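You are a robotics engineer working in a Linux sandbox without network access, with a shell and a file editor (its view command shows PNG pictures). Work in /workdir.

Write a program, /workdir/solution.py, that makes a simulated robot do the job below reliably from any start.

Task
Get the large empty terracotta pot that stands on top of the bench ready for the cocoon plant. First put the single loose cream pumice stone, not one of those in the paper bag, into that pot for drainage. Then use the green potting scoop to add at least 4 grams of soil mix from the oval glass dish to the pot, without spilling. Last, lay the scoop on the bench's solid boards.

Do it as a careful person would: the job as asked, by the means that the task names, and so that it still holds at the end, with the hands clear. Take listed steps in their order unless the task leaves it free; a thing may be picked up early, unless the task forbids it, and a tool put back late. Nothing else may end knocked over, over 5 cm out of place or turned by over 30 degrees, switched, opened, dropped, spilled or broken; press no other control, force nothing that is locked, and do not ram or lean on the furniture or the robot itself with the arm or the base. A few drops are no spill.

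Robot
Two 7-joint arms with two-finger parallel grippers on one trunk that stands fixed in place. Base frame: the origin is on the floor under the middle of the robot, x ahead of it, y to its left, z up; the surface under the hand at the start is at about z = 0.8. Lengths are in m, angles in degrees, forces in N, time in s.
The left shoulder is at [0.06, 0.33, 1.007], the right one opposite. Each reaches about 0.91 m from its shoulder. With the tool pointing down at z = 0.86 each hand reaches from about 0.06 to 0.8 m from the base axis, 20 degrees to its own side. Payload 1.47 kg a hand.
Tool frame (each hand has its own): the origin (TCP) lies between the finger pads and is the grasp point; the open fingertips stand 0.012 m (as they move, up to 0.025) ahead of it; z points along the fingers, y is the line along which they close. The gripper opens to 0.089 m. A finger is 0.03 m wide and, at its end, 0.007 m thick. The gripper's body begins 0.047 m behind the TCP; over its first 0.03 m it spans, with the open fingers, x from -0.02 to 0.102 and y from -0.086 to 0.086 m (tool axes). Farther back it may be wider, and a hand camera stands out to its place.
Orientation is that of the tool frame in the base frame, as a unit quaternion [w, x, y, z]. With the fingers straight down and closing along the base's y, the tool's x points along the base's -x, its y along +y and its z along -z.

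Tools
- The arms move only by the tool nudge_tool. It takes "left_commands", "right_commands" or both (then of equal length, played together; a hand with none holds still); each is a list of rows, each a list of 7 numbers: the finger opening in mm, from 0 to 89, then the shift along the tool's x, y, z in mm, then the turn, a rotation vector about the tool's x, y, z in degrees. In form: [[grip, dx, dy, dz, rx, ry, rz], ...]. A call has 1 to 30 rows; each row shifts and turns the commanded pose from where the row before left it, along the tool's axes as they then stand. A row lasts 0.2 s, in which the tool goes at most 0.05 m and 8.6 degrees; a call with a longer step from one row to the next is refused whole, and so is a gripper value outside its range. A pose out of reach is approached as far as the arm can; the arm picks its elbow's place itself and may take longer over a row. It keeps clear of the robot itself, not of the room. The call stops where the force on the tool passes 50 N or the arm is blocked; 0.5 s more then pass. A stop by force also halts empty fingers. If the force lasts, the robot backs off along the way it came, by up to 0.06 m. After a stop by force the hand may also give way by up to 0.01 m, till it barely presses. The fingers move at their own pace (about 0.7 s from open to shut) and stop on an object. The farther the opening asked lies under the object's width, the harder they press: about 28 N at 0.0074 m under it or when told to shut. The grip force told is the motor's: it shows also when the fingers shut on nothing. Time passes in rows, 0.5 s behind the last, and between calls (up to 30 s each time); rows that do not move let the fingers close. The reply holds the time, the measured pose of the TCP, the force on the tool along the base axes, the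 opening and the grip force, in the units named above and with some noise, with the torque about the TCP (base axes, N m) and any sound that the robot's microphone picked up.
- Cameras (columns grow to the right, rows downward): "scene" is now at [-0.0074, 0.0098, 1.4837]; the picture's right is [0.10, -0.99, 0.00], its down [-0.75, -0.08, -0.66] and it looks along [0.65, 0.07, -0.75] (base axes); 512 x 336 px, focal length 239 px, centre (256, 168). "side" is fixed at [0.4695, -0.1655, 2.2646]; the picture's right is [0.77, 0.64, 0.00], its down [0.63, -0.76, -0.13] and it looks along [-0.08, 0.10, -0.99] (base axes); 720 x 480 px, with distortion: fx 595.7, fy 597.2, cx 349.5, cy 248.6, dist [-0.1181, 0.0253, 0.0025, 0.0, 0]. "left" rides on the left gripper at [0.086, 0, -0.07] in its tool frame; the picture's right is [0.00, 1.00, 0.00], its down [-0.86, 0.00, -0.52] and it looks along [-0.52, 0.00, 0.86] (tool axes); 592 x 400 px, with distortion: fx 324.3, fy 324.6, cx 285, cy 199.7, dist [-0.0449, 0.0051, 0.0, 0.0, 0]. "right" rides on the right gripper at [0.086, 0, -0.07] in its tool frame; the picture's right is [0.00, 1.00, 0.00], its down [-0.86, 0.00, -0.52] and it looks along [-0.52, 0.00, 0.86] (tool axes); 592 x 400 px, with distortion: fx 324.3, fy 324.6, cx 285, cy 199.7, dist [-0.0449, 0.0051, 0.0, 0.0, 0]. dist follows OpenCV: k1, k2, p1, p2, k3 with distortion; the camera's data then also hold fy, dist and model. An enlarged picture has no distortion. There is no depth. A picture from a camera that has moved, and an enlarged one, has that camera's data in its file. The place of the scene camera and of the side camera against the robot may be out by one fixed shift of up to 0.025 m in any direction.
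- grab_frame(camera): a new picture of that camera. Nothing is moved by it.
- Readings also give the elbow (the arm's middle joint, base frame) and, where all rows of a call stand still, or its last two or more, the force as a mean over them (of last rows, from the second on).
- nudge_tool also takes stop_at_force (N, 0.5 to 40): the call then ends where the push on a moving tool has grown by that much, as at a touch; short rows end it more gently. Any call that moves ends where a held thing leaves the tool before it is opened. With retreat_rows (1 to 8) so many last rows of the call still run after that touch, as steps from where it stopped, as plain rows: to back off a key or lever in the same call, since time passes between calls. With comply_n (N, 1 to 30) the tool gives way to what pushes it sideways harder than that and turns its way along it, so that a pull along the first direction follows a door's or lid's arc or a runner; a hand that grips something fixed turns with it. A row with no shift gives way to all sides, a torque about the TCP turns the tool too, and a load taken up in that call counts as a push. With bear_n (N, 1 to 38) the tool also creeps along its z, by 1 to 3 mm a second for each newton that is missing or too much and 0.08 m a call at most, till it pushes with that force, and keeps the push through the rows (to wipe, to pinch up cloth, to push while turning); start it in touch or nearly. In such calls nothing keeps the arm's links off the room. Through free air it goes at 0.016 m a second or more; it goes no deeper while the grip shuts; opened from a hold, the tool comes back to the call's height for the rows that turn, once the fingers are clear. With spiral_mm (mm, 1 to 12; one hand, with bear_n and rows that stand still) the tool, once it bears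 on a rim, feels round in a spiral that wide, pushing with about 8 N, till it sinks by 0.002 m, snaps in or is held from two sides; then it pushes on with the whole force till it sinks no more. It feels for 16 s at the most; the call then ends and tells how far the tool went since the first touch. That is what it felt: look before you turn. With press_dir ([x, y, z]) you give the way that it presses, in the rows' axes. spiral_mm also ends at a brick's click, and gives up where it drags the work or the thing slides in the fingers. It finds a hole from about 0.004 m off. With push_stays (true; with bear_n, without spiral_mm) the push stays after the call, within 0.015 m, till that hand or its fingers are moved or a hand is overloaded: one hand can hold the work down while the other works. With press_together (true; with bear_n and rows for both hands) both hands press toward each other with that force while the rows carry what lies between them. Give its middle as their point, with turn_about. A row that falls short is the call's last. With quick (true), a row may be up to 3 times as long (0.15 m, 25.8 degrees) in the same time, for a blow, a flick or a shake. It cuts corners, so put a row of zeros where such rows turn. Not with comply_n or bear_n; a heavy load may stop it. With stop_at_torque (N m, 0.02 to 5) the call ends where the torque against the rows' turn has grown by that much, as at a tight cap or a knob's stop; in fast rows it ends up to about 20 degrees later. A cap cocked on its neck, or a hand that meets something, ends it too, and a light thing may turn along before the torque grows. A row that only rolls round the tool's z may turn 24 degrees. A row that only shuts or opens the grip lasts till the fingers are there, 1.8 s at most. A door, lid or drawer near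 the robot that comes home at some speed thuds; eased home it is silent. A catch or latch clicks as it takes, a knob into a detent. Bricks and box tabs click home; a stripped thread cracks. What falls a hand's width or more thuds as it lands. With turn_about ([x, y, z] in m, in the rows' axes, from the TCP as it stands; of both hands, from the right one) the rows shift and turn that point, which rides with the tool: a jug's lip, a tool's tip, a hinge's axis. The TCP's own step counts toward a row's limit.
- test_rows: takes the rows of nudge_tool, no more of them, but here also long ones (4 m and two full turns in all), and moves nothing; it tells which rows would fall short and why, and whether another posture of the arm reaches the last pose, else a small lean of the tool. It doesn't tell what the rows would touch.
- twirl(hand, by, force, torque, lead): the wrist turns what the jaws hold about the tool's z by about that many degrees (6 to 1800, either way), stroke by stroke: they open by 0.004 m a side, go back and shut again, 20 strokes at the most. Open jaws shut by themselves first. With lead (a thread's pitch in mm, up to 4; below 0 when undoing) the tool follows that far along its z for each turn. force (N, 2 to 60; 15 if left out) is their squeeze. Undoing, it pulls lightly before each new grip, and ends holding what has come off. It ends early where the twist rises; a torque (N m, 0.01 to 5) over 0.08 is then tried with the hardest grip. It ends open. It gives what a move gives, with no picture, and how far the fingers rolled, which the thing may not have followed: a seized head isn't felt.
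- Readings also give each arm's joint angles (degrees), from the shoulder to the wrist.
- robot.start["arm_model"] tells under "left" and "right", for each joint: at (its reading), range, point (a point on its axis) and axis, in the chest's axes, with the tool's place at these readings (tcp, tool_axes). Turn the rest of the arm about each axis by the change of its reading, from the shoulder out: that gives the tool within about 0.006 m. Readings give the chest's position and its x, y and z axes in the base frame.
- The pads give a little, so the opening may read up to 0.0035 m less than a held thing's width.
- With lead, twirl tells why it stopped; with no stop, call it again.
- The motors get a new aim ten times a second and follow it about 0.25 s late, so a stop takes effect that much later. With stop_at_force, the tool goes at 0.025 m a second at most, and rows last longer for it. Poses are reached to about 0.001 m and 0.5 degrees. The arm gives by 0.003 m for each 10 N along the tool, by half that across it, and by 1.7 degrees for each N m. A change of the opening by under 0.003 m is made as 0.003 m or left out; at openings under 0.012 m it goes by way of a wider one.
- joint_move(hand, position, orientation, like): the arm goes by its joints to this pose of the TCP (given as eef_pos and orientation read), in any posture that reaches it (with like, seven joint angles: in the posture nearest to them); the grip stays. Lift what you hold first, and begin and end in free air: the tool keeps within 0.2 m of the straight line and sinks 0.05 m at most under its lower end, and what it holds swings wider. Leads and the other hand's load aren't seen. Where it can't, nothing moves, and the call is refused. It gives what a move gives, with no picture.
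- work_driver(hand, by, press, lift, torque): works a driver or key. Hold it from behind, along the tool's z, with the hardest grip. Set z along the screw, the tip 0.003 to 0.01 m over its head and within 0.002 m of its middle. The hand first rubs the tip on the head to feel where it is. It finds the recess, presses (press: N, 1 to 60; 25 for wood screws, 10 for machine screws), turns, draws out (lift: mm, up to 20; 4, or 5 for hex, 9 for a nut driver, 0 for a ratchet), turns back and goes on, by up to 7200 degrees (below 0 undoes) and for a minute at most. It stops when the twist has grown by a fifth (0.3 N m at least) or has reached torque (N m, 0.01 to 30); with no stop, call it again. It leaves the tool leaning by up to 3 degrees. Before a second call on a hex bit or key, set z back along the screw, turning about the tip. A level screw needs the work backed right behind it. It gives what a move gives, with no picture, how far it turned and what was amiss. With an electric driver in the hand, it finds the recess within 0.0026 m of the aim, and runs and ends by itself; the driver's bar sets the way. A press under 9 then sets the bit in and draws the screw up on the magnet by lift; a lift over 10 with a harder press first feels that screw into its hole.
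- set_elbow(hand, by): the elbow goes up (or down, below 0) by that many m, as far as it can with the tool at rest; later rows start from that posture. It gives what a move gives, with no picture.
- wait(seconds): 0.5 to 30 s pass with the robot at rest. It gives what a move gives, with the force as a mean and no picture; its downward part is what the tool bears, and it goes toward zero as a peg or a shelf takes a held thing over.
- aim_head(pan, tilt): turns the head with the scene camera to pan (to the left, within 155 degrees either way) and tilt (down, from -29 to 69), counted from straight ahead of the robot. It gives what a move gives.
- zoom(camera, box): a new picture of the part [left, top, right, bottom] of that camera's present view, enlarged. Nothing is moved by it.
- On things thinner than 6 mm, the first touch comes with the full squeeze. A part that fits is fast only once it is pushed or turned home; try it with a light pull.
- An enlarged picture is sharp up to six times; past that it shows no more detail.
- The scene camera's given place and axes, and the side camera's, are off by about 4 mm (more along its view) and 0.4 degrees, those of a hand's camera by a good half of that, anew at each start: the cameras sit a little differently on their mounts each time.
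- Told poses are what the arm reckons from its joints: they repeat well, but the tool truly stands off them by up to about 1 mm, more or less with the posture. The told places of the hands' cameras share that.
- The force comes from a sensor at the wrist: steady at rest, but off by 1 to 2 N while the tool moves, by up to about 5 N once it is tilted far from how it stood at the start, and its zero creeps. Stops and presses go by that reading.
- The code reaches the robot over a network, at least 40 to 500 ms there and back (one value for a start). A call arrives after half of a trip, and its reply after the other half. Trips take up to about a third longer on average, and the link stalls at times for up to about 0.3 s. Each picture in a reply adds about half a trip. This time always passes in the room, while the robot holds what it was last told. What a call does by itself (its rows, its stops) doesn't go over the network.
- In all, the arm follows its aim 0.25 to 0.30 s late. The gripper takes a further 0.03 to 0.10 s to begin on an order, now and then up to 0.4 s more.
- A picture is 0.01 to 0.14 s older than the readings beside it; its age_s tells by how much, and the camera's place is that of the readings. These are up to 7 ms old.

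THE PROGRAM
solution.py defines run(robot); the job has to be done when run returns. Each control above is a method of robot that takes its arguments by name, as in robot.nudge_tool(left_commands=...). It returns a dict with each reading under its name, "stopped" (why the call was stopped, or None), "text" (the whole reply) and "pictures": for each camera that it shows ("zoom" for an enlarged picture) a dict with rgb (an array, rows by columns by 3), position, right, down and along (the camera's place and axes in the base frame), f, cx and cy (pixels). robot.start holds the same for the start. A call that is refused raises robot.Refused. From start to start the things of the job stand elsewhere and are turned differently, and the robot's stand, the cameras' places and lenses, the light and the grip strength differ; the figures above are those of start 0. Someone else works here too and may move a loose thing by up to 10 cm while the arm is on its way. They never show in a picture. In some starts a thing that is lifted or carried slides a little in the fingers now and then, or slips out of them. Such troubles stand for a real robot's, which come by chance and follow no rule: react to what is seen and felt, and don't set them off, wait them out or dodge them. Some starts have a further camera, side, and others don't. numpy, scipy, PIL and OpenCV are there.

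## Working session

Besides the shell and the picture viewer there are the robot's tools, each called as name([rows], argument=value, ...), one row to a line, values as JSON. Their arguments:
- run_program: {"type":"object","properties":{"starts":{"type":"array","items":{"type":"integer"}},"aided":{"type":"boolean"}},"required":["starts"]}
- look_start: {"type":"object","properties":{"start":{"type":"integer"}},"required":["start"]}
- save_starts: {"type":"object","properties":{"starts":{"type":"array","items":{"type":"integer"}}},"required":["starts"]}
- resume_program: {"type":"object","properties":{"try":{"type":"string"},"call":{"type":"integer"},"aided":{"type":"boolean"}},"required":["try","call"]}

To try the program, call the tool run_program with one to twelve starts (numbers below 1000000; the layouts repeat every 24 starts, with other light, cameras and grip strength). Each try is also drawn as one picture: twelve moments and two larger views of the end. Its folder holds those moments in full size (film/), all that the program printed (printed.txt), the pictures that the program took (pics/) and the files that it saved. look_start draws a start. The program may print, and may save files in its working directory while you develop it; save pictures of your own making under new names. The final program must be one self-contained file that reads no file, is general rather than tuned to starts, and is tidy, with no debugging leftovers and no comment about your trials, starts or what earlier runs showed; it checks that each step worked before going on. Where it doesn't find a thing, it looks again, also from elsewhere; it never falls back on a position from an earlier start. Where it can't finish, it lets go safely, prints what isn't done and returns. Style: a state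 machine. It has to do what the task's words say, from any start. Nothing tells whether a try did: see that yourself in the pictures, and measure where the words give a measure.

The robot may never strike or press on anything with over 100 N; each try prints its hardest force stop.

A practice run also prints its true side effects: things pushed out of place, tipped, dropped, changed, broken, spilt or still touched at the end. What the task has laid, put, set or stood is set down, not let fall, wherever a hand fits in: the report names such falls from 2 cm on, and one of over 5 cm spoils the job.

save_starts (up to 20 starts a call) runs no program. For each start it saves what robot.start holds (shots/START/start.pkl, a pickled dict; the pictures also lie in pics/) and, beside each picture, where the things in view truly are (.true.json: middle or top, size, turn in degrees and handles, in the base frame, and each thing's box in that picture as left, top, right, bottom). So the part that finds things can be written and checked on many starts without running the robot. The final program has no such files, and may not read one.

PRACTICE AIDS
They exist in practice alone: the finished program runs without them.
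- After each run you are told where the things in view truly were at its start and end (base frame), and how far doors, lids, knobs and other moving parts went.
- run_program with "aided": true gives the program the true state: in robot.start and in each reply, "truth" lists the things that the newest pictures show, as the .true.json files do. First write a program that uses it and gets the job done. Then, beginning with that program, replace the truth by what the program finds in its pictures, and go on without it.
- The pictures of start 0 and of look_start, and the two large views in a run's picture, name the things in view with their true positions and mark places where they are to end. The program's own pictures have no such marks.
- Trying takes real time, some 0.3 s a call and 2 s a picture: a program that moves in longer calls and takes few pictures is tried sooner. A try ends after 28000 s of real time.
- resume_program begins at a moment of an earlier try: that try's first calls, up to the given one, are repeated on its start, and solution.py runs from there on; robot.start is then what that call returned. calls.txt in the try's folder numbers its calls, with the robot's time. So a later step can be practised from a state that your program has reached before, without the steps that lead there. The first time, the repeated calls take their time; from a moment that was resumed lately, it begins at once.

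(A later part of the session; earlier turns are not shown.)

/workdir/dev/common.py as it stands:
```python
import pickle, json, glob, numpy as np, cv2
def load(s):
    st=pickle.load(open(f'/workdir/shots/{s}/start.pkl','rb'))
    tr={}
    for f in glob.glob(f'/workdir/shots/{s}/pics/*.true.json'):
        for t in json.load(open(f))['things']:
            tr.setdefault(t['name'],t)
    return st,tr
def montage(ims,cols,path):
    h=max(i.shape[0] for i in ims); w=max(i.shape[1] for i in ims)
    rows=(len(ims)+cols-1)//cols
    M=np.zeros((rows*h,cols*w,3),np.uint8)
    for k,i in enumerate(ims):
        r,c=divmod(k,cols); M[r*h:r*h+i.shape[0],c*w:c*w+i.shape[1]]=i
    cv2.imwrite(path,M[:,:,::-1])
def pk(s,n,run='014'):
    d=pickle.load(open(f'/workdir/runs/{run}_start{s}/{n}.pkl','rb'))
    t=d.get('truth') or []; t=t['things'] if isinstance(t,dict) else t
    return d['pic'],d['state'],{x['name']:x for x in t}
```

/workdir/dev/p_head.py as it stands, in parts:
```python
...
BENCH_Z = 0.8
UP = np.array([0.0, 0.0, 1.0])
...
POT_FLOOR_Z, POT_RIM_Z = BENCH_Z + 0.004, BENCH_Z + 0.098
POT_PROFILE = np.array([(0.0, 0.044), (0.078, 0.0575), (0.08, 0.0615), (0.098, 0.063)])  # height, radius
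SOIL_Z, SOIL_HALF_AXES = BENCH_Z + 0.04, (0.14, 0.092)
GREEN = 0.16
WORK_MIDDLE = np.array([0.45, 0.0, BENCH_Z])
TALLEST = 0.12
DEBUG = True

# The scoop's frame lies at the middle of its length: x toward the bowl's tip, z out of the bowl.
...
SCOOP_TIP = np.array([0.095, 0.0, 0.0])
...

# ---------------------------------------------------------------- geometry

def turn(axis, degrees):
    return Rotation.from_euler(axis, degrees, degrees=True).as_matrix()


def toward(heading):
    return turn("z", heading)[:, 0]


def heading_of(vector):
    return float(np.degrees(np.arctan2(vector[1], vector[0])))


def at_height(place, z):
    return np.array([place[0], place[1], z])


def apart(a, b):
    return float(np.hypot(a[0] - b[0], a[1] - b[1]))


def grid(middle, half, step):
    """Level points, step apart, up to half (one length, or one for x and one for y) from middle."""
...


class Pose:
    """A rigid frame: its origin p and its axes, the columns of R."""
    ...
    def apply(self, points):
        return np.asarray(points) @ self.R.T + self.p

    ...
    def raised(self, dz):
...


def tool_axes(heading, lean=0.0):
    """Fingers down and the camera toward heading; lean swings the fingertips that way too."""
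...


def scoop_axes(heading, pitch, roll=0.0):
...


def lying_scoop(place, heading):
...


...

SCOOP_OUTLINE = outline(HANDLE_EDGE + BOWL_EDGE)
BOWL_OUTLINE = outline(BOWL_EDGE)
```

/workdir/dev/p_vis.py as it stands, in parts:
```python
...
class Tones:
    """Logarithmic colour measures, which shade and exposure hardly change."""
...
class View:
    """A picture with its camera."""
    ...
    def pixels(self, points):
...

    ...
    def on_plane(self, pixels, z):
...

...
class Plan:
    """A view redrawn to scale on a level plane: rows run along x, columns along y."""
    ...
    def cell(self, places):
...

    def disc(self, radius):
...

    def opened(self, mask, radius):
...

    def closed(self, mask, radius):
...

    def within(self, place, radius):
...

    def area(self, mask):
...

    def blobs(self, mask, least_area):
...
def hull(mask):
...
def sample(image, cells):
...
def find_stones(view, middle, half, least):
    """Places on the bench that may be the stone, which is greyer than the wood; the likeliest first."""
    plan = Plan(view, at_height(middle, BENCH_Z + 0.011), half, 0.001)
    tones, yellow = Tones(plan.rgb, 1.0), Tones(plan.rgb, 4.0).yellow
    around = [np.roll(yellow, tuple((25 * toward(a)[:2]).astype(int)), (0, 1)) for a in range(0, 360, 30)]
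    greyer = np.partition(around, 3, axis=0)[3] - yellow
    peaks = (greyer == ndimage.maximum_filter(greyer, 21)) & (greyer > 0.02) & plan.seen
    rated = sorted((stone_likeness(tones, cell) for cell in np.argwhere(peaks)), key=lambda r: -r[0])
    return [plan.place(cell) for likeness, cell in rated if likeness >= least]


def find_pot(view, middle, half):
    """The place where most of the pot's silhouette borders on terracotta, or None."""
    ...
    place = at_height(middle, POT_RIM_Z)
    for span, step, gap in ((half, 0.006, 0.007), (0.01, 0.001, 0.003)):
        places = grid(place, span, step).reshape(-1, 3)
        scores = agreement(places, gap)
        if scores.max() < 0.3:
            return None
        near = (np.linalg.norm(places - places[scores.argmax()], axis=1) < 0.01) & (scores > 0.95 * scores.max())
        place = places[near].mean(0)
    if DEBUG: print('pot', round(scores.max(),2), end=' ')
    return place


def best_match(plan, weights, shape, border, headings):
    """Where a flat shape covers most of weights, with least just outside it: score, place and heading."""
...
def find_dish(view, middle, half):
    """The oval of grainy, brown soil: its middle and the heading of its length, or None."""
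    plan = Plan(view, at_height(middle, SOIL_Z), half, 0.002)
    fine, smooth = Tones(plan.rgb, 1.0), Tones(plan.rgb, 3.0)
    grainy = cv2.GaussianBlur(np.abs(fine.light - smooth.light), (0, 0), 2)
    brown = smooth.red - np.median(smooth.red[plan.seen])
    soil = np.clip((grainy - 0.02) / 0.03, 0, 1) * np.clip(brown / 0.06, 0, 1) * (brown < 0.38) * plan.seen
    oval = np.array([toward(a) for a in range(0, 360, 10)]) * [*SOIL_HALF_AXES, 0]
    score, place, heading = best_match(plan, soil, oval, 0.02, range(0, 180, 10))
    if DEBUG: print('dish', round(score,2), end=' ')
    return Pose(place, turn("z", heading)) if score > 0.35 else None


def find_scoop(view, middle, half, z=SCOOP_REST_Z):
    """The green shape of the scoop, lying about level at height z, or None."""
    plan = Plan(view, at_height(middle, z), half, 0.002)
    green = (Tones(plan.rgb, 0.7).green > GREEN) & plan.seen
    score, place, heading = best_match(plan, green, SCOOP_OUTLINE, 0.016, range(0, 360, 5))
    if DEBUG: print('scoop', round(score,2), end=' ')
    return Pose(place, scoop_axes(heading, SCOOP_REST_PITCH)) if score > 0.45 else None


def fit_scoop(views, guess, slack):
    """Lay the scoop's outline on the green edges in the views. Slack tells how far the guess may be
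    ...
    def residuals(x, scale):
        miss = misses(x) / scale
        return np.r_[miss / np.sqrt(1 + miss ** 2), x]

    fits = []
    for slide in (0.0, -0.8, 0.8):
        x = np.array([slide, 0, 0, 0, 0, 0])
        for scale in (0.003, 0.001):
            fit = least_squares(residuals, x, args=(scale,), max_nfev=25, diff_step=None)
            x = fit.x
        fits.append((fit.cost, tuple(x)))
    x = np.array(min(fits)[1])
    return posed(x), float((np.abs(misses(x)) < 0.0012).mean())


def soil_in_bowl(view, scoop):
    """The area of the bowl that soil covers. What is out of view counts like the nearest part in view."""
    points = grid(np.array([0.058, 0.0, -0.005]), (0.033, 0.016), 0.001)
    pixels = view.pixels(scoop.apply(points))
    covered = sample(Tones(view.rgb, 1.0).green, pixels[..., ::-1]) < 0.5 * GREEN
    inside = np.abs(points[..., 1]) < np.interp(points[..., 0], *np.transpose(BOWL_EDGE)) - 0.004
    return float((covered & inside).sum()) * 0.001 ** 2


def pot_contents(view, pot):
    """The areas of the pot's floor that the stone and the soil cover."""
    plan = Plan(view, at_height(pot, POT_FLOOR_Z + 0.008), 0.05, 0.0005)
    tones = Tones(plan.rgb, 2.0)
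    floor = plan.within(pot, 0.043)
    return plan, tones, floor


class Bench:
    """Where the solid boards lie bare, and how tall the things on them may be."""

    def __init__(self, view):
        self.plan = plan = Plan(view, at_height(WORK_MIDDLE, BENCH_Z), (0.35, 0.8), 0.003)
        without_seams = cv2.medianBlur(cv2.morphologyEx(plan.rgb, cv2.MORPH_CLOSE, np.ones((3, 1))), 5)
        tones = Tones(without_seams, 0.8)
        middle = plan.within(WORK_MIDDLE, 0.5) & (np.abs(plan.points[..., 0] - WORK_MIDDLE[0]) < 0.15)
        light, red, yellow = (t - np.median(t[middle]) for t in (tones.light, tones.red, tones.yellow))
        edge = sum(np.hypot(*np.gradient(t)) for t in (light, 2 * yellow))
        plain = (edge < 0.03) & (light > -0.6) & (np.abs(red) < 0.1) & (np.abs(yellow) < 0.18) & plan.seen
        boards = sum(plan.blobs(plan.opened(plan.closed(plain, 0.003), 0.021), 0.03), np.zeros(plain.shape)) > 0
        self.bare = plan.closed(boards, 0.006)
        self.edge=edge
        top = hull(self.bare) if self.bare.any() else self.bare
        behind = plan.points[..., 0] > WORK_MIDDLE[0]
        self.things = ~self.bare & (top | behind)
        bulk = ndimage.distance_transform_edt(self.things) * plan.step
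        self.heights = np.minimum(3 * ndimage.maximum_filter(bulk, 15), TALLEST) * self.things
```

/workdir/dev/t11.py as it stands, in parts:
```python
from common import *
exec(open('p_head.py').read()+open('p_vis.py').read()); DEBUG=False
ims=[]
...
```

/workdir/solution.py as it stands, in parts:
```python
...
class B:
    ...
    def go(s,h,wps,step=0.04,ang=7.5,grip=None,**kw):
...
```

View /workdir/dev/a.png

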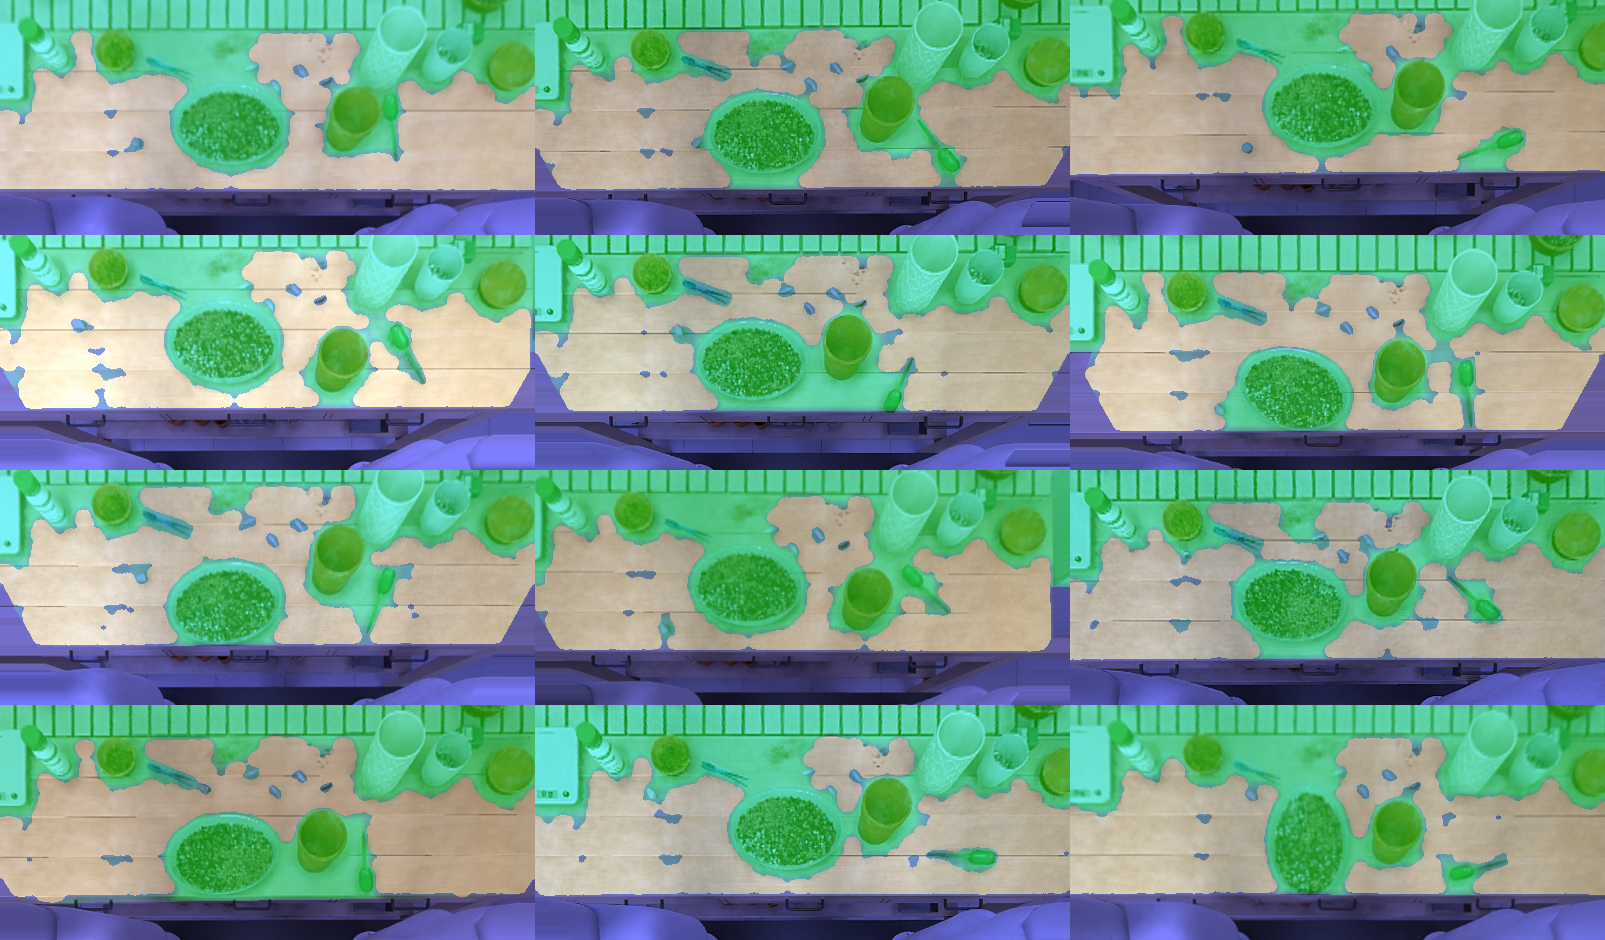

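View /workdir/dev/b.png

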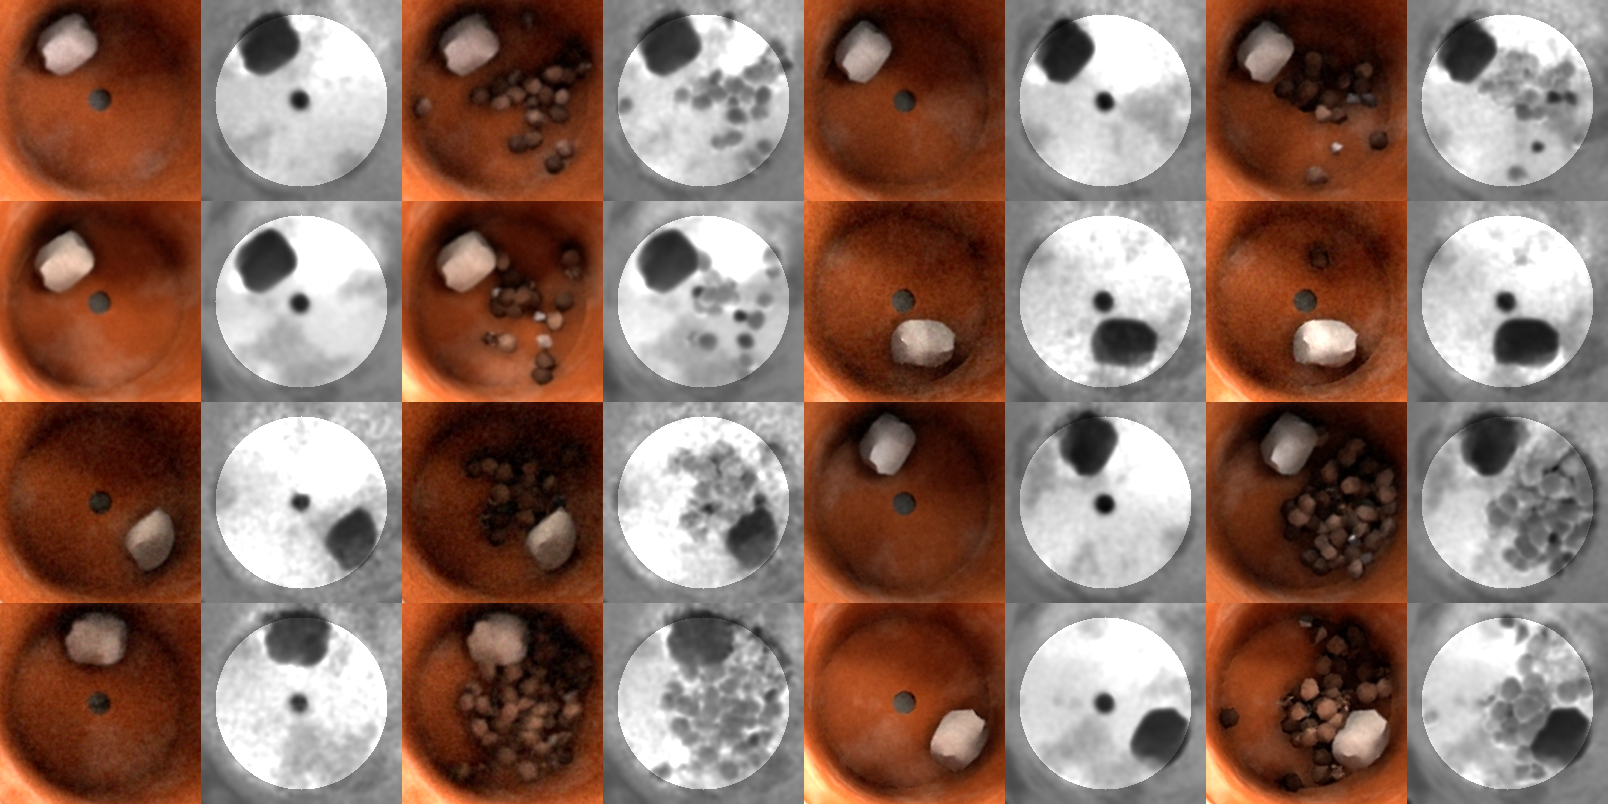

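```bash
cd /workdir/dev; python - <<'EOF'
s=open('p_vis.py').read()
i=s.index('def pot_contents')
s=s[:i]+'''def pot_contents(view, pot):
    """The areas of the pot's floor that the stone and the soil cover."""
    plan = Plan(view, at_height(pot, POT_FLOOR_Z + 0.008), 0.055, 0.0005)
    tones, smooth = Tones(plan.rgb, 2.0), Tones(plan.rgb, 6.0)
    floor = plan.within(pot, 0.045) & plan.seen
    clay = np.percentile(tones.red[plan.within(pot, 0.055)], 75)
    stone = plan.opened(floor & (tones.red < 0.6 * clay) & (tones.light > np.median(tones.light[floor])), 0.006)
    grainy = cv2.GaussianBlur(np.abs(tones.light - smooth.light), (0, 0), 5) > 0.025
    soil = floor & grainy & (tones.red < 0.87 * clay) & (cv2.dilate(stone.astype(np.uint8), plan.disc(0.003)) == 0)
    return plan.area(stone), plan.area(plan.closed(plan.opened(soil, 0.0015), 0.002))


class Bench:
    """Where the solid boards lie bare and how tall the clutter may be, leaving out the given things."""

    def __init__(self, view, things):
        self.plan = plan = Plan(view, WORK_MIDDLE, (0.35, 0.8), 0.003)
        without_seams = cv2.medianBlur(cv2.morphologyEx(plan.rgb, cv2.MORPH_CLOSE, np.ones((3, 1))), 5)
        tones = Tones(without_seams, 0.8)
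        middle = plan.within(WORK_MIDDLE, 0.5) & (np.abs(plan.points[..., 0] - WORK_MIDDLE[0]) < 0.15)
        light, red, yellow = (t - np.median(t[middle]) for t in (tones.light, tones.red, tones.yellow))
        edge = sum(np.hypot(*np.gradient(t)) for t in (light, 2 * yellow))
        plain = (edge < 0.035) & (light > -0.6) & (np.abs(red) < 0.1) & (np.abs(yellow) < 0.18) & plan.seen
        top = hull(self._wide_parts(plain))
        for points in things:
            cells = plan.cell(view.on_plane(view.pixels(points), BENCH_Z))
            cover = cv2.fillConvexPoly(np.zeros(plain.shape, np.uint8), cv2.convexHull(cells[:, ::-1].astype(np.int32)), 1)
            plain |= top & (cv2.dilate(cover, plan.disc(0.021)) > 0)
        bare = plan.closed(self._wide_parts(plain), 0.006)
        self.room = ndimage.distance_transform_edt(bare) * plan.step
        clutter = plan.opened(~bare & (top | (plan.points[..., 0] > WORK_MIDDLE[0])), 0.018)
        bulk = ndimage.maximum_filter(ndimage.distance_transform_edt(clutter), 15) * plan.step
        self.heights = np.minimum(3 * bulk, TALLEST) * clutter

    def _wide_parts(self, mask):
        wide = self.plan.blobs(self.plan.opened(self.plan.closed(mask, 0.003), 0.021), 0.03)
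        if not wide:
            raise Setback("the bench's boards are not in view")
        return np.any(wide, axis=0)

    def room_at(self, points):
        return sample(self.room, self.plan.cell(points))

    def height_at(self, points):
        return sample(self.heights, self.plan.cell(points))


'''
s=s.replace("    if DEBUG: print('pot', round(scores.max(),2), end=' ')\n","    log('pot', scores.max(), place)  # DEV\n").replace("    if DEBUG: print('dish', round(score,2), end=' ')\n","    log('dish', score, place, heading)  # DEV\n").replace("    if DEBUG: print('scoop', round(score,2), end=' ')\n","    log('scoop', score, place, heading)  # DEV\n")
s=s.replace("    return [plan.place(cell) for likeness","    log('stones', *[(l, plan.place(c)[:2]) for l, c in rated[:3]])  # DEV\n    return [plan.place(cell) for likeness")
s=s.replace("""    oval = np.array([toward(a) for a in range(0, 360, 10)]) * [*SOIL_HALF_AXES, 0]
    score, place, heading = best_match(plan, soil, oval,""","""    score, place, heading = best_match(plan, soil, CIRCLE * SOIL_HALF_AXES,""")
s=s.replace(", diff_step=None","").replace("< 0.0012).mean()","< 0.002).mean()")
s=s.replace('"""The area of the bowl that soil covers. What is out of view counts like the nearest part in view."""','"""The area of the bowl that soil covers; what is out of view counts like the nearest part in view."""')
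open('p_vis.py','w').write(s)
s=open('p_head.py').read()
s=s.replace('DEBUG = True\n','').replace('BENCH_Z + 0.04, (0.14, 0.092)','BENCH_Z + 0.04, np.array([0.14, 0.092, 0.0])\nDISH_RIM_Z, DISH_HALF_AXES = BENCH_Z + 0.052, np.array([0.16, 0.112, 0.0])')
s=s.replace('SCOOP_OUTLINE = ','CIRCLE = np.array([toward(a) for a in range(0, 360, 10)])\nSCOOP_OUTLINE = ')
s=s.replace('''# ---------------------------------------------------------------- geometry
''','''def log(*a):  # DEV
    f = lambda x: '(' + ' '.join(f(y) for y in x) + ')' if isinstance(x, (tuple, list, np.ndarray)) else '%.4g' % round(float(x), 4) if isinstance(x, (float, np.floating)) else str(x)  # DEV
    open('log.txt', 'a').write(' '.join(f(x) for x in a) + '\\n')  # DEV
class Setback(Exception):
    """A step did not go as planned; the job has to look again before it goes on."""


# ---------------------------------------------------------------- geometry
''')
open('p_head.py','w').write(s)
EOF
cat > p_arm.py <<'EOF'
# ---------------------------------------------------------------- the robot

class Kinematics:
    """One arm's joints, to find postures with the elbow up and every joint well inside its range."""

    def __init__(self, start, side):
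        model = start["arm_model"][side]
        chest = Pose(start["chest position"], np.transpose(start["chest axes"]))
        self.home = np.radians(model["at"])
        self.low, self.high = np.radians(model["range"]).T
        self.points = chest.apply(model["point"])
        self.axes = np.array(model["axis"]) @ chest.R.T
        self.axes /= np.linalg.norm(self.axes, axis=1, keepdims=True)
        self.tool = chest @ Pose(model["tcp"], Rotation.from_matrix(np.transpose(model["tool_axes"])).as_matrix())

    def forward(self, joints):
        frame, points, axes = Pose(np.zeros(3), np.eye(3)), [], []
        turns = Rotation.from_rotvec(self.axes * (joints - self.home)[:, None]).as_matrix()
        for point, axis, R in zip(self.points, self.axes, turns):
            points.append(frame.apply(point))
            axes.append(frame.R @ axis)
            frame = frame @ Pose(point - R @ point, R)
        return frame @ self.tool, np.array(points), np.array(axes)

    def _descend(self, goal, joints, steps=70):
        for step in range(steps):
            tool, points, axes = self.forward(joints)
            error = np.r_[goal.p - tool.p, 0.3 * Rotation.from_matrix(goal.R @ tool.R.T).as_rotvec()]
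            jacobian = np.vstack([np.cross(axes, tool.p - points).T, 0.3 * axes.T])
            inverse = jacobian.T @ np.linalg.inv(jacobian @ jacobian.T + 1e-4 * np.eye(6))
            change = inverse @ error
            if step < steps - 10:
                strain = (2 * joints - self.low - self.high) / (self.high - self.low)
                wish = -2.0 * strain ** 7 - 0.05 * strain
                wish[:3] += 2.0 * np.cross(axes[:3], points[3] - points[:3])[:, 2]
                change += 0.3 * (wish - inverse @ jacobian @ wish)
            joints = np.clip(joints + change / max(1.0, 4 * np.abs(change).max()), self.low, self.high)
        return joints, np.linalg.norm(error), points[3, 2]

    def solve(self, goal, present):
        """A good posture (degrees) that reaches the goal, or None."""
        present, postures = np.radians(present), []
        for wrist in (-130, 0, 130):
            joints, error, elbow = self._descend(goal, np.radians([20, 0, 0, 90, 0, 90, wrist]))
            margin = np.minimum(joints - self.low, self.high - joints).min()
            if error < 0.002 and margin > 0.1 and elbow > 1.04:
                cost = 3 * max(0.0, 0.5 - margin) - 3 * elbow + 0.05 * np.abs(joints - present).sum()
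                postures.append((cost, np.degrees(joints).tolist()))
        return min(postures)[1] if postures else None


class Link:
    """The robot's controls, with the newest readings."""

    def __init__(self, robot):
        self.robot, self.readings = robot, dict(robot.start)

    def call(self, control, **arguments):
        try:
            reply = getattr(self.robot, control)(**arguments)
        except self.robot.Refused as refusal:
            raise Setback(f"{control} was refused: {refusal}") from refusal
        self.readings.update(reply)
        if reply.get('truth'): log('  truth', *[(t['name'][:5], t['centre'], t['yaw'], t['tilt']) for t in (reply['truth']['things'] if isinstance(reply['truth'], dict) else reply['truth']) if t['name'] in ('pumice stone', 'large terracotta pot', 'green potting scoop', 'oval glass dish')])  # DEV
        return reply


class Hand:
    def __init__(self, link, side):
        self.link, self.side = link, side
        self.kinematics = Kinematics(link.robot.start, side)
        self.shoulder = self.kinematics.points[1]
        self.outward = 1.0 if side == "left" else -1.0
        self.opening = WIDE_OPEN

    @property
    def pose(self):
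        w, x, y, z = self.link.readings[f"{self.side}_orientation"]
        return Pose(self.link.readings[f"{self.side}_eef_pos"], Rotation.from_quat([x, y, z, w]).as_matrix())

    @property
    def width(self):
        return self.link.readings[f"{self.side}_width"]

    @property
    def holds(self):
        return self.opening == 0 and self.width > 0.003

    def look(self):
        return View(self.link.call("grab_frame", camera=self.side)["pictures"][self.side])

    def posture(self, pose):
        return self.kinematics.solve(pose, self.link.readings[f"{self.side}_joint angles"])

    def reachable(self, poses, rise=0.0):
        """The first of the poses that the arm can take, also when it is raised by rise."""
        for pose in poses:
            if self.posture(pose) and (not rise or self.posture(pose.raised(rise))):
                return pose
        raise Setback(f"the place is out of the {self.side} hand's reach")

    def _rows(self, poses, step, spin):
        rows, last = [], self.pose
        for pose in poses:
            start, way = last, last.inverse() @ pose
            twist = Rotation.from_matrix(way.R).as_rotvec(degrees=True)
            count = int(max(np.linalg.norm(way.p) / step, np.linalg.norm(twist) / spin)) + 1
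            for share in np.arange(1, count + 1) / count:
                now = start @ Pose(share * way.p, Rotation.from_rotvec(share * twist, degrees=True).as_matrix())
                shift = (last.inverse() @ now).p
                rows.append([1000.0 * self.opening, *(1000 * shift).tolist(), *(twist / count).tolist()])
                last = now
        return rows

    def _play(self, rows, **options):
        held = self.holds
        for first in range(0, len(rows), 30):
            commands = {f"{self.side}_commands": rows[first:first + 30]}
            stopped = self.link.call("nudge_tool", **commands, **options)["stopped"]
            r = self.link.readings; log('  nudge t', r['time_s'], self.side, self.pose.p, 'w', self.width, 'F', r[self.side + '_force'], np.round(r[self.side + '_joint angles']), stopped)  # DEV
            if held and not self.holds:
                raise Setback(f"the {self.side} hand lost what it held")
            if stopped:
                return stopped
        return None

    def move(self, *poses, step=0.03, spin=7.0):
        """Go through the poses along straight lines, by at most step and spin in 0.2 s."""
        stopped = self._play(self._rows(poses, step, spin))
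        if stopped or np.linalg.norm(self.pose.p - poses[-1].p) > 0.012:
            raise Setback(f"the {self.side} hand fell short: {stopped or 'out of reach'}")

    def feel(self, *poses, force):
        """Go slowly through the poses till the hand meets something; tells whether it did."""
        return bool(self._play(self._rows(poses, 0.004, 3.0), stop_at_force=force))

    def grip(self, opening):
        self.opening = opening
        self._play([[1000.0 * opening] + [0.0] * 6])

    def rise(self, z=TRAVEL_Z):
        """Go straight up to z, as far as the arm allows."""
        if self.pose.p[2] < z - 0.01:
            self._play(self._rows([self.pose.raised(z - self.pose.p[2])], 0.03, 7.0))

    def travel(self, pose):
        """Go by the joints, well above the bench, into a good posture; then down to the pose."""
        self.rise()
        above, held = pose.raised(max(0.0, TRAVEL_Z - pose.p[2])), self.holds
        joints = self.posture(above)
        if joints is None:
            raise Setback(f"the place is out of the {self.side} hand's reach")
        x, y, z, w = Rotation.from_matrix(above.R).as_quat().tolist()
        stopped = self.link.call("joint_move", hand=self.side, position=above.p.tolist(),
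                                 orientation=[w, x, y, z], like=joints)["stopped"]
        r = self.link.readings; log('  joint t', r['time_s'], self.side, self.pose.p, 'w', self.width, np.round(r[self.side + '_joint angles']), stopped)  # DEV
        if stopped or held and not self.holds:
            raise Setback(f"the {self.side} hand's move was cut short: {stopped or 'it lost what it held'}")
        if above.p[2] > pose.p[2]:
            self.move(pose)

    def park(self):
        aside = Pose([0.44, 0.5 * self.outward, 1.16], tool_axes(0.0))
        if np.linalg.norm(self.pose.p - aside.p) > 0.02:
            self.travel(aside)

    def over(self, place, z):
        """A pose that has the camera right above a place, at height z, looking down at it."""
        away = heading_of(place - self.shoulder)
        turns = (tool_axes(away + swing, lean) for lean in (24, 12) for swing in (0, 40, -40, 80, -80))
        return self.reachable(Pose(at_height(place, z) - R @ CAMERA, R) for R in turns)


def hand_bulk(opening):
    """Outermost points of a hand, in its tool's frame."""
    finger, knuckle = opening / 2 + 0.007, 0.053 + 0.37 * opening
    half = [(0.015, finger, 0.02), (-0.015, finger, 0.02), (0.015, finger + 0.02, -0.01),
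            (-0.015, finger + 0.02, -0.01), (0.02, knuckle, -0.047), (-0.02, knuckle, -0.047),
            (0.06, 0.03, -0.047), (0.102, 0.03, -0.047), (-0.067, 0.02, -0.075), (-0.12, 0.04, -0.2)]
    return np.array(half + [(x, -y, z) for x, y, z in half])


EOF
cat > p_job.py <<'EOF'
# ---------------------------------------------------------------- the job

class Job:
    """The state machine. Each state is a method that returns the next state, or None at the end."""

    def __init__(self, robot):
        self.link = Link(robot)
        self.left, self.right = self.hands = Hand(self.link, "left"), Hand(self.link, "right")
        self.head, self.head_shift = None, np.zeros(3)
        self.bench = self.pot = self.dish = self.stone = self.scoop = None
        self.hold = self.scoop_home = None
        self.not_the_stone, self.failed_headings = [], []
        self.stone_lifted = self.stone_in_pot = self.scoop_laid = False
        self.load = self.poured = 0.0
        self.visits = Counter()

    def run(self):
        state = self.align_head
        while state:
            self.visits[state.__name__] += 1
            log('==', state.__name__, self.link.readings['time_s'])  # DEV
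            try:
                if self.visits[state.__name__] > MOST_VISITS.get(state.__name__, 6):
                    state = self.give_up
                state = state()
            except Setback as setback:
                print(f"{state.__name__}: {setback}")
                log('!!', setback)  # DEV
                state = self.recover

    # ---- looking

    def head_view(self, middle=None, half=None):
        """The head camera's view, or an enlarged one of the bench round middle."""
        if middle is None:
            view = self.head = View(self.link.call("grab_frame", camera="scene")["pictures"]["scene"])
        else:
            corners = self.head.pixels(at_height(middle, BENCH_Z) + CIRCLE * np.r_[np.broadcast_to(half, 2), 0] * 1.15)
            size = np.array(self.head.rgb.shape[1::-1])
            box = np.r_[np.clip(corners.min(0), 0, size - 40), np.clip(corners.max(0), 40, size)]
            view = View(self.link.call("zoom", camera="scene", box=box.astype(int).tolist())["pictures"]["zoom"])
        view.eye += self.head_shift
        return view

    def hand_views(self):
        """Views of the whole bench from the free hands, each with the place that it looks at."""
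        for hand in self.hands:
            if not hand.holds:
                for y in (0.4, 0.1):
                    place = WORK_MIDDLE + [0.0, y * hand.outward, 0.0]
                    self.work_with(hand).travel(hand.over(place, 1.24))
                    yield hand.look(), place

    def search(self, find, name, view):
        """Find a thing in the given view, or else from elsewhere."""
        found = find(view, WORK_MIDDLE, WORK_HALF)
        if found is not None:
            return found
        for view, place in self.hand_views():
            found = find(view, place, (0.3, 0.4))
            if found is not None:
                return found
        raise Setback(f"the {name} is not to be seen")

    def work_with(self, hand):
        (self.right if hand is self.left else self.left).park()
        return hand

    def crowding(self, pose, opening):
        """How deep the hand would reach into the things round it, summed over its outermost points."""
        points = pose.apply(hand_bulk(opening))
        heights = self.bench.height_at(points)
        heights[np.linalg.norm((points - self.pot)[:, :2], axis=1) < POT_RADIUS + 0.012] = POT_RIM_Z - BENCH_Z
        in_dish = np.linalg.norm(self.dish.inverse().apply(points)[:, :2] / (DISH_HALF_AXES[:2] + 0.012), axis=1) < 1
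        heights[in_dish] = DISH_RIM_Z - BENCH_Z
        return float((np.maximum(BENCH_Z + heights + 0.006 - points[:, 2], 0) * (heights > 0)).sum())

    # ---- states: getting one's bearings

    def align_head(self):
        """The head camera's place is known only roughly: compare its view of the pot with a hand's."""
        for hand in self.hands:
            hand.park()
        self.link.call("aim_head", pan=0, tilt=55)
        rough = find_pot(self.head_view(), WORK_MIDDLE, WORK_HALF)
        if rough is not None:
            hand = self.right if rough[1] < 0 else self.left
            hand.travel(hand.over(rough, 1.18))
            exact = find_pot(hand.look(), rough, 0.045)
            if exact is not None:
                self.head_shift += exact - rough
        log('shift', self.head_shift)  # DEV
        return self.survey

    def survey(self):
        for hand in self.hands:
            hand.park()
        view = self.head_view()
        self.pot = self.search(find_pot, "pot", view)
        self.dish = self.search(find_dish, "dish", view)
        things = [np.vstack([at_height(self.pot, BENCH_Z + z) + r * CIRCLE for z, r in POT_PROFILE]),
                  np.vstack([self.dish.apply(CIRCLE * DISH_HALF_AXES) + dz * UP for dz in (-0.03, 0.012)])]
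        self.scoop = None if self.right.holds else find_scoop(view, WORK_MIDDLE, WORK_HALF)
        if self.scoop:
            things.append(self.scoop.apply(SCOOP_OUTLINE))
        self.bench = Bench(view, things)
        cv2.imwrite('bench%d.png' % self.visits['survey'], np.clip(self.bench.plan.rgb * np.where(self.bench.room > 0, 1, .6)[..., None] + self.bench.heights[..., None] * [0, 900, 0], 0, 255)[::-1, ::-1, ::-1])  # DEV
        return self.next_step()

    def next_step(self):
        if not self.stone_in_pot:
            if self.left.holds:
                return self.place_stone
            return self.check_stone if self.stone_lifted else self.find_stone
        if not self.right.holds:
            return self.check_job if self.scoop_laid and self.poured >= ENOUGH else self.pick_scoop
        return self.dig if self.poured < ENOUGH else self.lay_scoop

    def recover(self):
        """Get the hands clear of the bench, with no soil left in a held scoop, and look afresh."""
        for hand in self.hands:
            hand.rise(0.98)
            if not hand.holds:
                hand.grip(WIDE_OPEN)
        if self.right.holds and self.load:
            self.load = 0.0
            self.right.move(self.scoop_at(self.dish.p, 0.02, CARRY_Z, 0), step=0.015)
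            self.tip_out(at_height(self.dish.p, BENCH_Z + 0.1))
        self.load = 0.0
        return self.survey if self.head else self.align_head

    # ---- states: the stone

    def stone_candidates(self):
        for y in (0.42, 0.0, -0.42):
            middle = WORK_MIDDLE + [0.0, y, 0.0]
            yield from find_stones(self.head_view(middle, 0.28), middle, (0.25, 0.28), 0.33)
        for view, place in self.hand_views():
            yield from find_stones(view, place, (0.25, 0.3), 0.25)

    def find_stone(self):
        self.left.park()
        for place in self.stone_candidates():
            if all(apart(place, other) > 0.02 for other in self.not_the_stone):
                self.stone = place
                return self.pick_stone
        self.not_the_stone.clear()
        raise Setback("the stone is not to be seen")

    def stone_grasp(self, axes):
        return Pose(self.stone - axes @ [0.0, 0.0, STONE_GRASP], axes)

    def pick_stone(self):
        hand = self.work_with(self.left)
        away = heading_of(self.stone - hand.shoulder)

        def cost(choice):
            heading, lean = choice
            tried = sum(abs((heading - other + 90) % 180 - 90) < 25 for other in self.failed_headings)
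            crowding = self.crowding(self.stone_grasp(tool_axes(heading, lean)), STONE_OPENING)
            return 50 * crowding + tried + abs(heading - away + 20) / 400 + lean / 30

        choices = sorted(((away + swing, lean) for swing in range(-90, 91, 15) for lean in (0, 15)), key=cost)
        grasp = hand.reachable((self.stone_grasp(tool_axes(*choice)) for choice in choices), TRAVEL_Z - BENCH_Z)
        hand.grip(STONE_OPENING)
        hand.travel(grasp.raised(0.16))
        for height in (0.07, 0.0):
            seen = find_stones(hand.look(), self.stone, 0.15, 0.33)
            if not seen:
                self.not_the_stone.append(self.stone)
                raise Setback("the stone is not where it seemed to be")
            moved, self.stone = apart(seen[0], self.stone), seen[0]
            if moved > 0.03:
                return self.pick_stone
            grasp = self.stone_grasp(grasp.R)
            hand.move(grasp.raised(max(height, 0.04)))
        self.failed_headings.append(heading_of(grasp.R[:, 0]))
        if hand.feel(grasp, force=5) and hand.pose.p[2] > grasp.p[2] + 0.004:
            raise Setback("the fingers met something on their way down")
        hand.grip(0.0)
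        if not 0.016 < hand.width < 0.036:
            hand.grip(STONE_OPENING)
            raise Setback("the fingers did not close on the stone")
        self.stone_lifted = True
        hand.move(grasp.raised(0.02), step=0.008)
        hand.move(grasp.raised(0.13))
        return self.place_stone

    def place_stone(self):
        """Lower the stone into the pot till the hand's knuckles are just above the rim, and let go."""
        hand = self.work_with(self.left)
        for _ in range(4):
            away = heading_of(self.pot - hand.shoulder)
            turns = (tool_axes(away, lean) for lean in (0, 10, 20, 30))
            low = hand.reachable((Pose(self.pot + 0.01 * UP - R @ KNUCKLES, R) for R in turns), 0.1)
            hand.move(low.raised(0.1))
            aimed, seen = self.pot, find_pot(hand.look(), self.pot, 0.14)
            if seen is None:
                raise Setback("the pot is not where it was")
            self.pot = seen
            if apart(aimed, seen) < 0.008:
                break
        low = Pose(low.p + self.pot - aimed, low.R)
        hand.move(low.raised(0.07))
        if hand.feel(low, force=2.5):
            if hand.pose.p[2] > low.p[2] + 0.014:
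                raise Setback("the hand met the pot too early")
            hand.move(hand.pose.raised(0.003))
        hand.grip(hand.width + 0.007)
        hand.move(low.raised(0.1))
        return self.check_stone

    def look_into_pot(self, hand):
        hand.rise(0.98)
        hand.grip(WIDE_OPEN)
        hand.travel(hand.over(self.pot, 1.12))
        view = hand.look()
        seen = find_pot(view, self.pot, 0.14)
        if seen is None:
            raise Setback("the pot is not where it was")
        self.pot = seen
        log('contents', *(1e4 * np.array(pot_contents(view, seen))))  # DEV
        return pot_contents(view, seen)

    def check_stone(self):
        stone, _ = self.look_into_pot(self.work_with(self.left))
        self.stone_in_pot, self.stone_lifted = stone > 0.0002, False
        return self.survey

    # ---- states: the scoop

    @staticmethod
    def scoop_grasp(scoop, lean):
        axes = tool_axes(heading_of(scoop.R[:, 0]), lean)
        fingertips = at_height(scoop.apply([SCOOP_GRASP, 0, 0]), BENCH_Z + 0.001 + 0.015 * np.sin(np.radians(lean)))
        return Pose(fingertips - axes @ [0.0, 0.0, FINGERTIPS], axes)

    def scoop_at(self, place, ahead, z, pitch, roll=0.0):
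        """The tool's pose that has the scoop's tip at height z, so far ahead of a place."""
        axes = scoop_axes(SCOOP_HEADING, pitch, roll)
        tip = at_height(place + ahead * toward(SCOOP_HEADING), z)
        return Pose(tip - axes @ SCOOP_TIP, axes) @ self.hold.inverse()

    def check_hold(self):
        """See how the scoop sits in the fingers now. Gives the view and the area of soil in the bowl."""
        view, tool = self.right.look(), self.right.pose
        if not self.right.holds:
            raise Setback("the scoop is not in the hand")
        scoop, share = fit_scoop([view], tool @ self.hold, np.array([0.012, 0.002, 0.004, 3, 6, 1.5]))
        h = tool.inverse() @ scoop; log('hold', share, h.p, np.degrees(np.arcsin(h.R[2, 0])), np.degrees(np.arcsin(h.R[1, 2])), 'load', 1e4 * soil_in_bowl(view, scoop))  # DEV
        if share > 0.35:
            self.hold = tool.inverse() @ scoop
        return view, soil_in_bowl(view, tool @ self.hold), share > 0.35

    def pick_scoop(self):
        hand = self.work_with(self.right)
        self.scoop = self.scoop or self.search(find_scoop, "scoop", self.head_view())
        leans = sorted(SCOOP_LEANS, key=lambda lean: self.crowding(self.scoop_grasp(self.scoop, lean), SCOOP_OPENING))
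        grasp = hand.reachable((self.scoop_grasp(self.scoop, lean) for lean in leans), TRAVEL_Z - BENCH_Z - 0.03)
        lean = np.degrees(np.arccos(min(1.0, -grasp.R[2, 2])))
        log('lean', lean, [self.crowding(self.scoop_grasp(self.scoop, l), SCOOP_OPENING) for l in SCOOP_LEANS])  # DEV
        hand.grip(WIDE_OPEN)
        hand.travel(grasp.raised(0.2))
        for height in (0.07, 0.03):
            view = hand.look()
            seen = find_scoop(view, self.scoop.p, 0.22)
            if seen is None:
                raise Setback("the scoop is not where it was")
            seen, _ = fit_scoop([view], seen, np.array([0.01, 0.01, 0.001, 1, 1, 6]))
            moved = np.linalg.norm(seen.apply(SCOOP_OUTLINE) - self.scoop.apply(SCOOP_OUTLINE), axis=1).max()
            self.scoop = seen
            if moved > 0.035:
                return self.pick_scoop
            grasp = self.scoop_grasp(seen, lean)
            hand.opening = SCOOP_OPENING
            hand.move(grasp.raised(height))
        if hand.feel(grasp.raised(-0.008), force=4) and hand.pose.p[2] > grasp.p[2] + 0.008:
            raise Setback("the fingers met something on their way down")
        hand.move(hand.pose.raised(0.002))
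        hand.grip(0.0)
        self.hold = hand.pose.inverse() @ self.scoop
        if not hand.holds or hand.width > 0.014 or not self.check_hold()[2]:
            hand.grip(SCOOP_OPENING)
            raise Setback("the fingers did not close on the scoop's handle")
        self.scoop_laid, self.scoop_home = False, self.scoop.p
        hand.move(hand.pose.raised(0.02), step=0.008)
        hand.rise()
        return self.next_step()

    def dig(self):
        """Draw the scoop through the middle of the soil, and rock off whatever sits loosely."""
        hand = self.work_with(self.right)
        hand.travel(self.scoop_at(self.dish.p, -0.06, 0.97, -20))
        for depth in DIG_DEPTHS:
            dish = find_dish(self.head_view(), self.dish.p, 0.35)
            if dish is None:
                raise Setback("the dish is not where it was")
            self.dish = dish
            self.check_hold()
            at = dish.p + (depth.aside * toward(SCOOP_HEADING + 90))
            hand.move(self.scoop_at(at, -0.06, 0.94, -30), self.scoop_at(at, -0.06, 0.885, -35))
            self.load = max(self.load, EMPTY)
            stroke = [(-0.055, depth.z + 0.022, -35), (-0.03, depth.z + 0.002, -35), (0.005, depth.z, -28)]
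            hand.feel(*(self.scoop_at(at, *point) for point in stroke), force=8)
            out = [(0.015, 0.85, -20), (0.02, 0.89, -8), (0.02, 0.915, 0)]
            hand.move(*(self.scoop_at(at, *point) for point in out), step=0.006, spin=3)
            self.check_hold()  # DEV
            rocks = [(0, 22), (0, -22), (-18, 0), (0, 22), (0, -22), (0, 0)]
            hand.move(*(self.scoop_at(at, 0.02, 0.915, *rock) for rock in rocks), spin=6)
            self.load = self.check_hold()[1]
            if self.load + self.poured >= ENOUGH:
                break
        if self.load <= EMPTY:
            raise Setback("the scoop came up empty")
        return self.pour

    def tip_out(self, mouth):
        """Tip the scoop over the middle of a vessel's mouth till its bowl is seen to be empty."""
        def pose(ahead, above, pitch, roll=0.0):
            tool = self.scoop_at(mouth, ahead, mouth[2] + above, pitch, roll)
            return tool.raised(max(0.0, mouth[2] + 0.008 - tool.apply(CAMERA_CORNER)[2]))

        way = [(0.02, 0.018, -20), (0.008, -0.005, -40), (-0.003, -0.015, -60), (-0.008, -0.015, -80)]
        self.right.move(*(pose(*point) for point in way), step=0.005, spin=3)
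        for pitch in (-100, -108, -115):
            self.right.move(*(pose(-0.012, -0.012, pitch, roll) for roll in (0, 15, -15, 0)), step=0.012, spin=5)
            left = self.check_hold()[1]
            if left <= EMPTY:
                break
        self.right.move(pose(-0.005, 0.02, -80), pose(0.01, 0.045, -45), pose(0.03, 0.06, -10))
        return left

    def pour(self):
        for _ in range(4):
            aimed = self.pot
            self.right.move(self.scoop_at(self.dish.p if _ == 0 else aimed, 0.02, CARRY_Z, 0),
                            self.scoop_at(aimed, 0.03, CARRY_Z, 0), step=0.016, spin=2)
            view, load, _ = self.check_hold()
            seen = find_pot(view, aimed, 0.14)
            if seen is None:
                seen = find_pot(self.head_view(), aimed, 0.25)
            if seen is None:
                raise Setback("the pot is not where it was")
            self.pot = seen
            if apart(aimed, seen) < 0.012:
                break
        else:
            raise Setback("the pot does not stay in its place")
        self.load = self.tip_out(self.pot)
        self.poured += max(0.0, load - self.load)
        if self.load > EMPTY:
            raise Setback("soil stays in the scoop")
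        self.load = 0.0
        return self.next_step()

    def resting_places(self):
        """Poses of the scoop on bare boards, clear of everything; near where it lay, the best first."""
        places = grid(self.scoop_home, 0.3, 0.015).reshape(-1, 3)
        rated = []
        for heading in (90, 120, 60, 30):
            points = places[:, None] + SCOOP_OUTLINE[::8] @ turn("z", heading).T
            to_pot = np.linalg.norm((points - self.pot)[..., :2], axis=-1) - POT_RADIUS
            to_dish = (np.linalg.norm(self.dish.inverse().apply(points)[..., :2] / DISH_HALF_AXES[:2], axis=-1) - 1) * 0.11
            room = np.minimum.reduce([self.bench.room_at(points), to_pot, to_dish]).min(1)
            costs = np.linalg.norm(places - self.scoop_home, axis=1) - 10 * np.minimum(room, 0.045) + abs(heading - 90) / 1000
            rated += [(costs[k], k, heading) for k in np.flatnonzero(room > 0.015)]
        return (lying_scoop(places[k], heading) for _, k, heading in sorted(rated))

    def lay_scoop(self):
        hand = self.work_with(self.right)
        tools = (rest @ self.hold.inverse() for rest in self.resting_places())
        down = hand.reachable((tool for tool in tools if not self.crowding(tool, SCOOP_OPENING)), 0.2)
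        rest = down @ self.hold
        hand.rise(1.0)
        hand.move(down.raised(0.17), down.raised(0.04))
        self.check_hold()
        down = rest @ self.hold.inverse()
        hand.move(down.raised(0.02))
        if not hand.feel(down.raised(-0.015), force=2.5) or hand.pose.p[2] > down.p[2] + 0.012:
            raise Setback("the scoop did not come to rest on the boards")
        hand.grip(SCOOP_OPENING)
        hand.move(hand.pose.raised(0.03), step=0.01)
        hand.opening = WIDE_OPEN
        hand.move(down.raised(0.18))
        self.scoop = find_scoop(hand.look(), rest.p, 0.2)
        if self.scoop is None or self.bench.room_at(self.scoop.apply(SCOOP_OUTLINE)).min() <= 0:
            raise Setback("the scoop does not lie on the bare boards")
        self.scoop_laid = True
        return self.next_step()

    # ---- states: the end

    def check_job(self):
        _, soil = self.look_into_pot(self.work_with(self.right))
        if soil < LEAST_IN_POT:
            self.poured = 0.0
            raise Setback("there is too little soil in the pot")
        self.right.park()
        print("Done: the stone and the soil mix are in the pot, and the scoop lies on the bench.")
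        return None

    def give_up(self):
        print("Not done")
        return None


def run(robot):
    Job(robot).run()
EOF
python - <<'EOF'
s=open('/workdir/dev/p_head.py').read()
s=s.replace('TALLEST = 0.12\n','''WORK_HALF = (0.32, 0.72)
TALLEST = 0.12
POT_RADIUS = 0.063
WIDE_OPEN, STONE_OPENING, SCOOP_OPENING = 0.089, 0.055, 0.034
TRAVEL_Z, CARRY_Z = 1.05, 0.94
CAMERA, CAMERA_CORNER, KNUCKLES = np.array([(0.086, 0, -0.07), (0.102, 0, -0.047), (0, 0, -0.044)])
FINGERTIPS, STONE_GRASP, SCOOP_GRASP = 0.0245, 0.0205, -0.003
SCOOP_LEANS, SCOOP_HEADING = (26, 19, 12, 4), 120.0
EMPTY, ENOUGH, LEAST_IN_POT = 0.3e-4, 11e-4, 5e-4
Depth = namedtuple("Depth", "z aside")
DIG_DEPTHS = [Depth(0.823, 0.0), Depth(0.82, 0.025), Depth(0.82, -0.025)]
MOST_VISITS = {"survey": 14, "recover": 12}
''')
open('/workdir/dev/p_head.py','w').write(s)
EOF
cat > build.py <<'EOF'
import sys,re
s=''.join(open('/workdir/dev/'+f).read() for f in ('p_head.py','p_vis.py','p_arm.py','p_job.py'))
if 'final' in sys.argv: s=''.join(l for l in s.splitlines(True) if not l.rstrip().endswith('# DEV'))
compile(s,'solution.py','exec'); open('/workdir/solution.py','w').write(s); print(s.count('\n'),'lines')
EOF
cat > t12.py <<'EOF'
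from common import *
exec(open('/workdir/solution.py').read()); log=lambda *a:0
for s in (96,97,99,100,101,102,103,104,105,106,107):
  print(s,end=' ')
  for n in ('pot1','pot2'):
    pic,st,T=pk(s,n); v=View(pic); p=find_pot(v,T['large terracotta pot']['centre'],.1); print(np.round(np.array(pot_contents(v,p))*1e4,1),end=' ')
  print()
EOF
python build.py; python t12.py
```

```text
1026 lines
96 [5.7 7.9] [ 5.9 21. ] 
97 [ 5.6 14.9] [ 5.6 24.4] 
99 [ 6.1 11. ] [ 6.2 28.3] 
100 [6.4 9.1] [ 6.6 21.2] 
101 [ 6.7 13.2] [ 7.  13.2] 
102 [ 7.4 17.3] [ 7.4 27.2] 
103 [ 6.  16.2] [ 6.  25.8] 
104 [ 5.5 15.6] [ 6.  33.8] 
105 [ 6.3 17.1] [ 6.5 33. ] 
106 [ 5.4 19. ] [ 5.5 35.3] 
107 [ 6.1 13.2] [ 7.5 27.8] 
```

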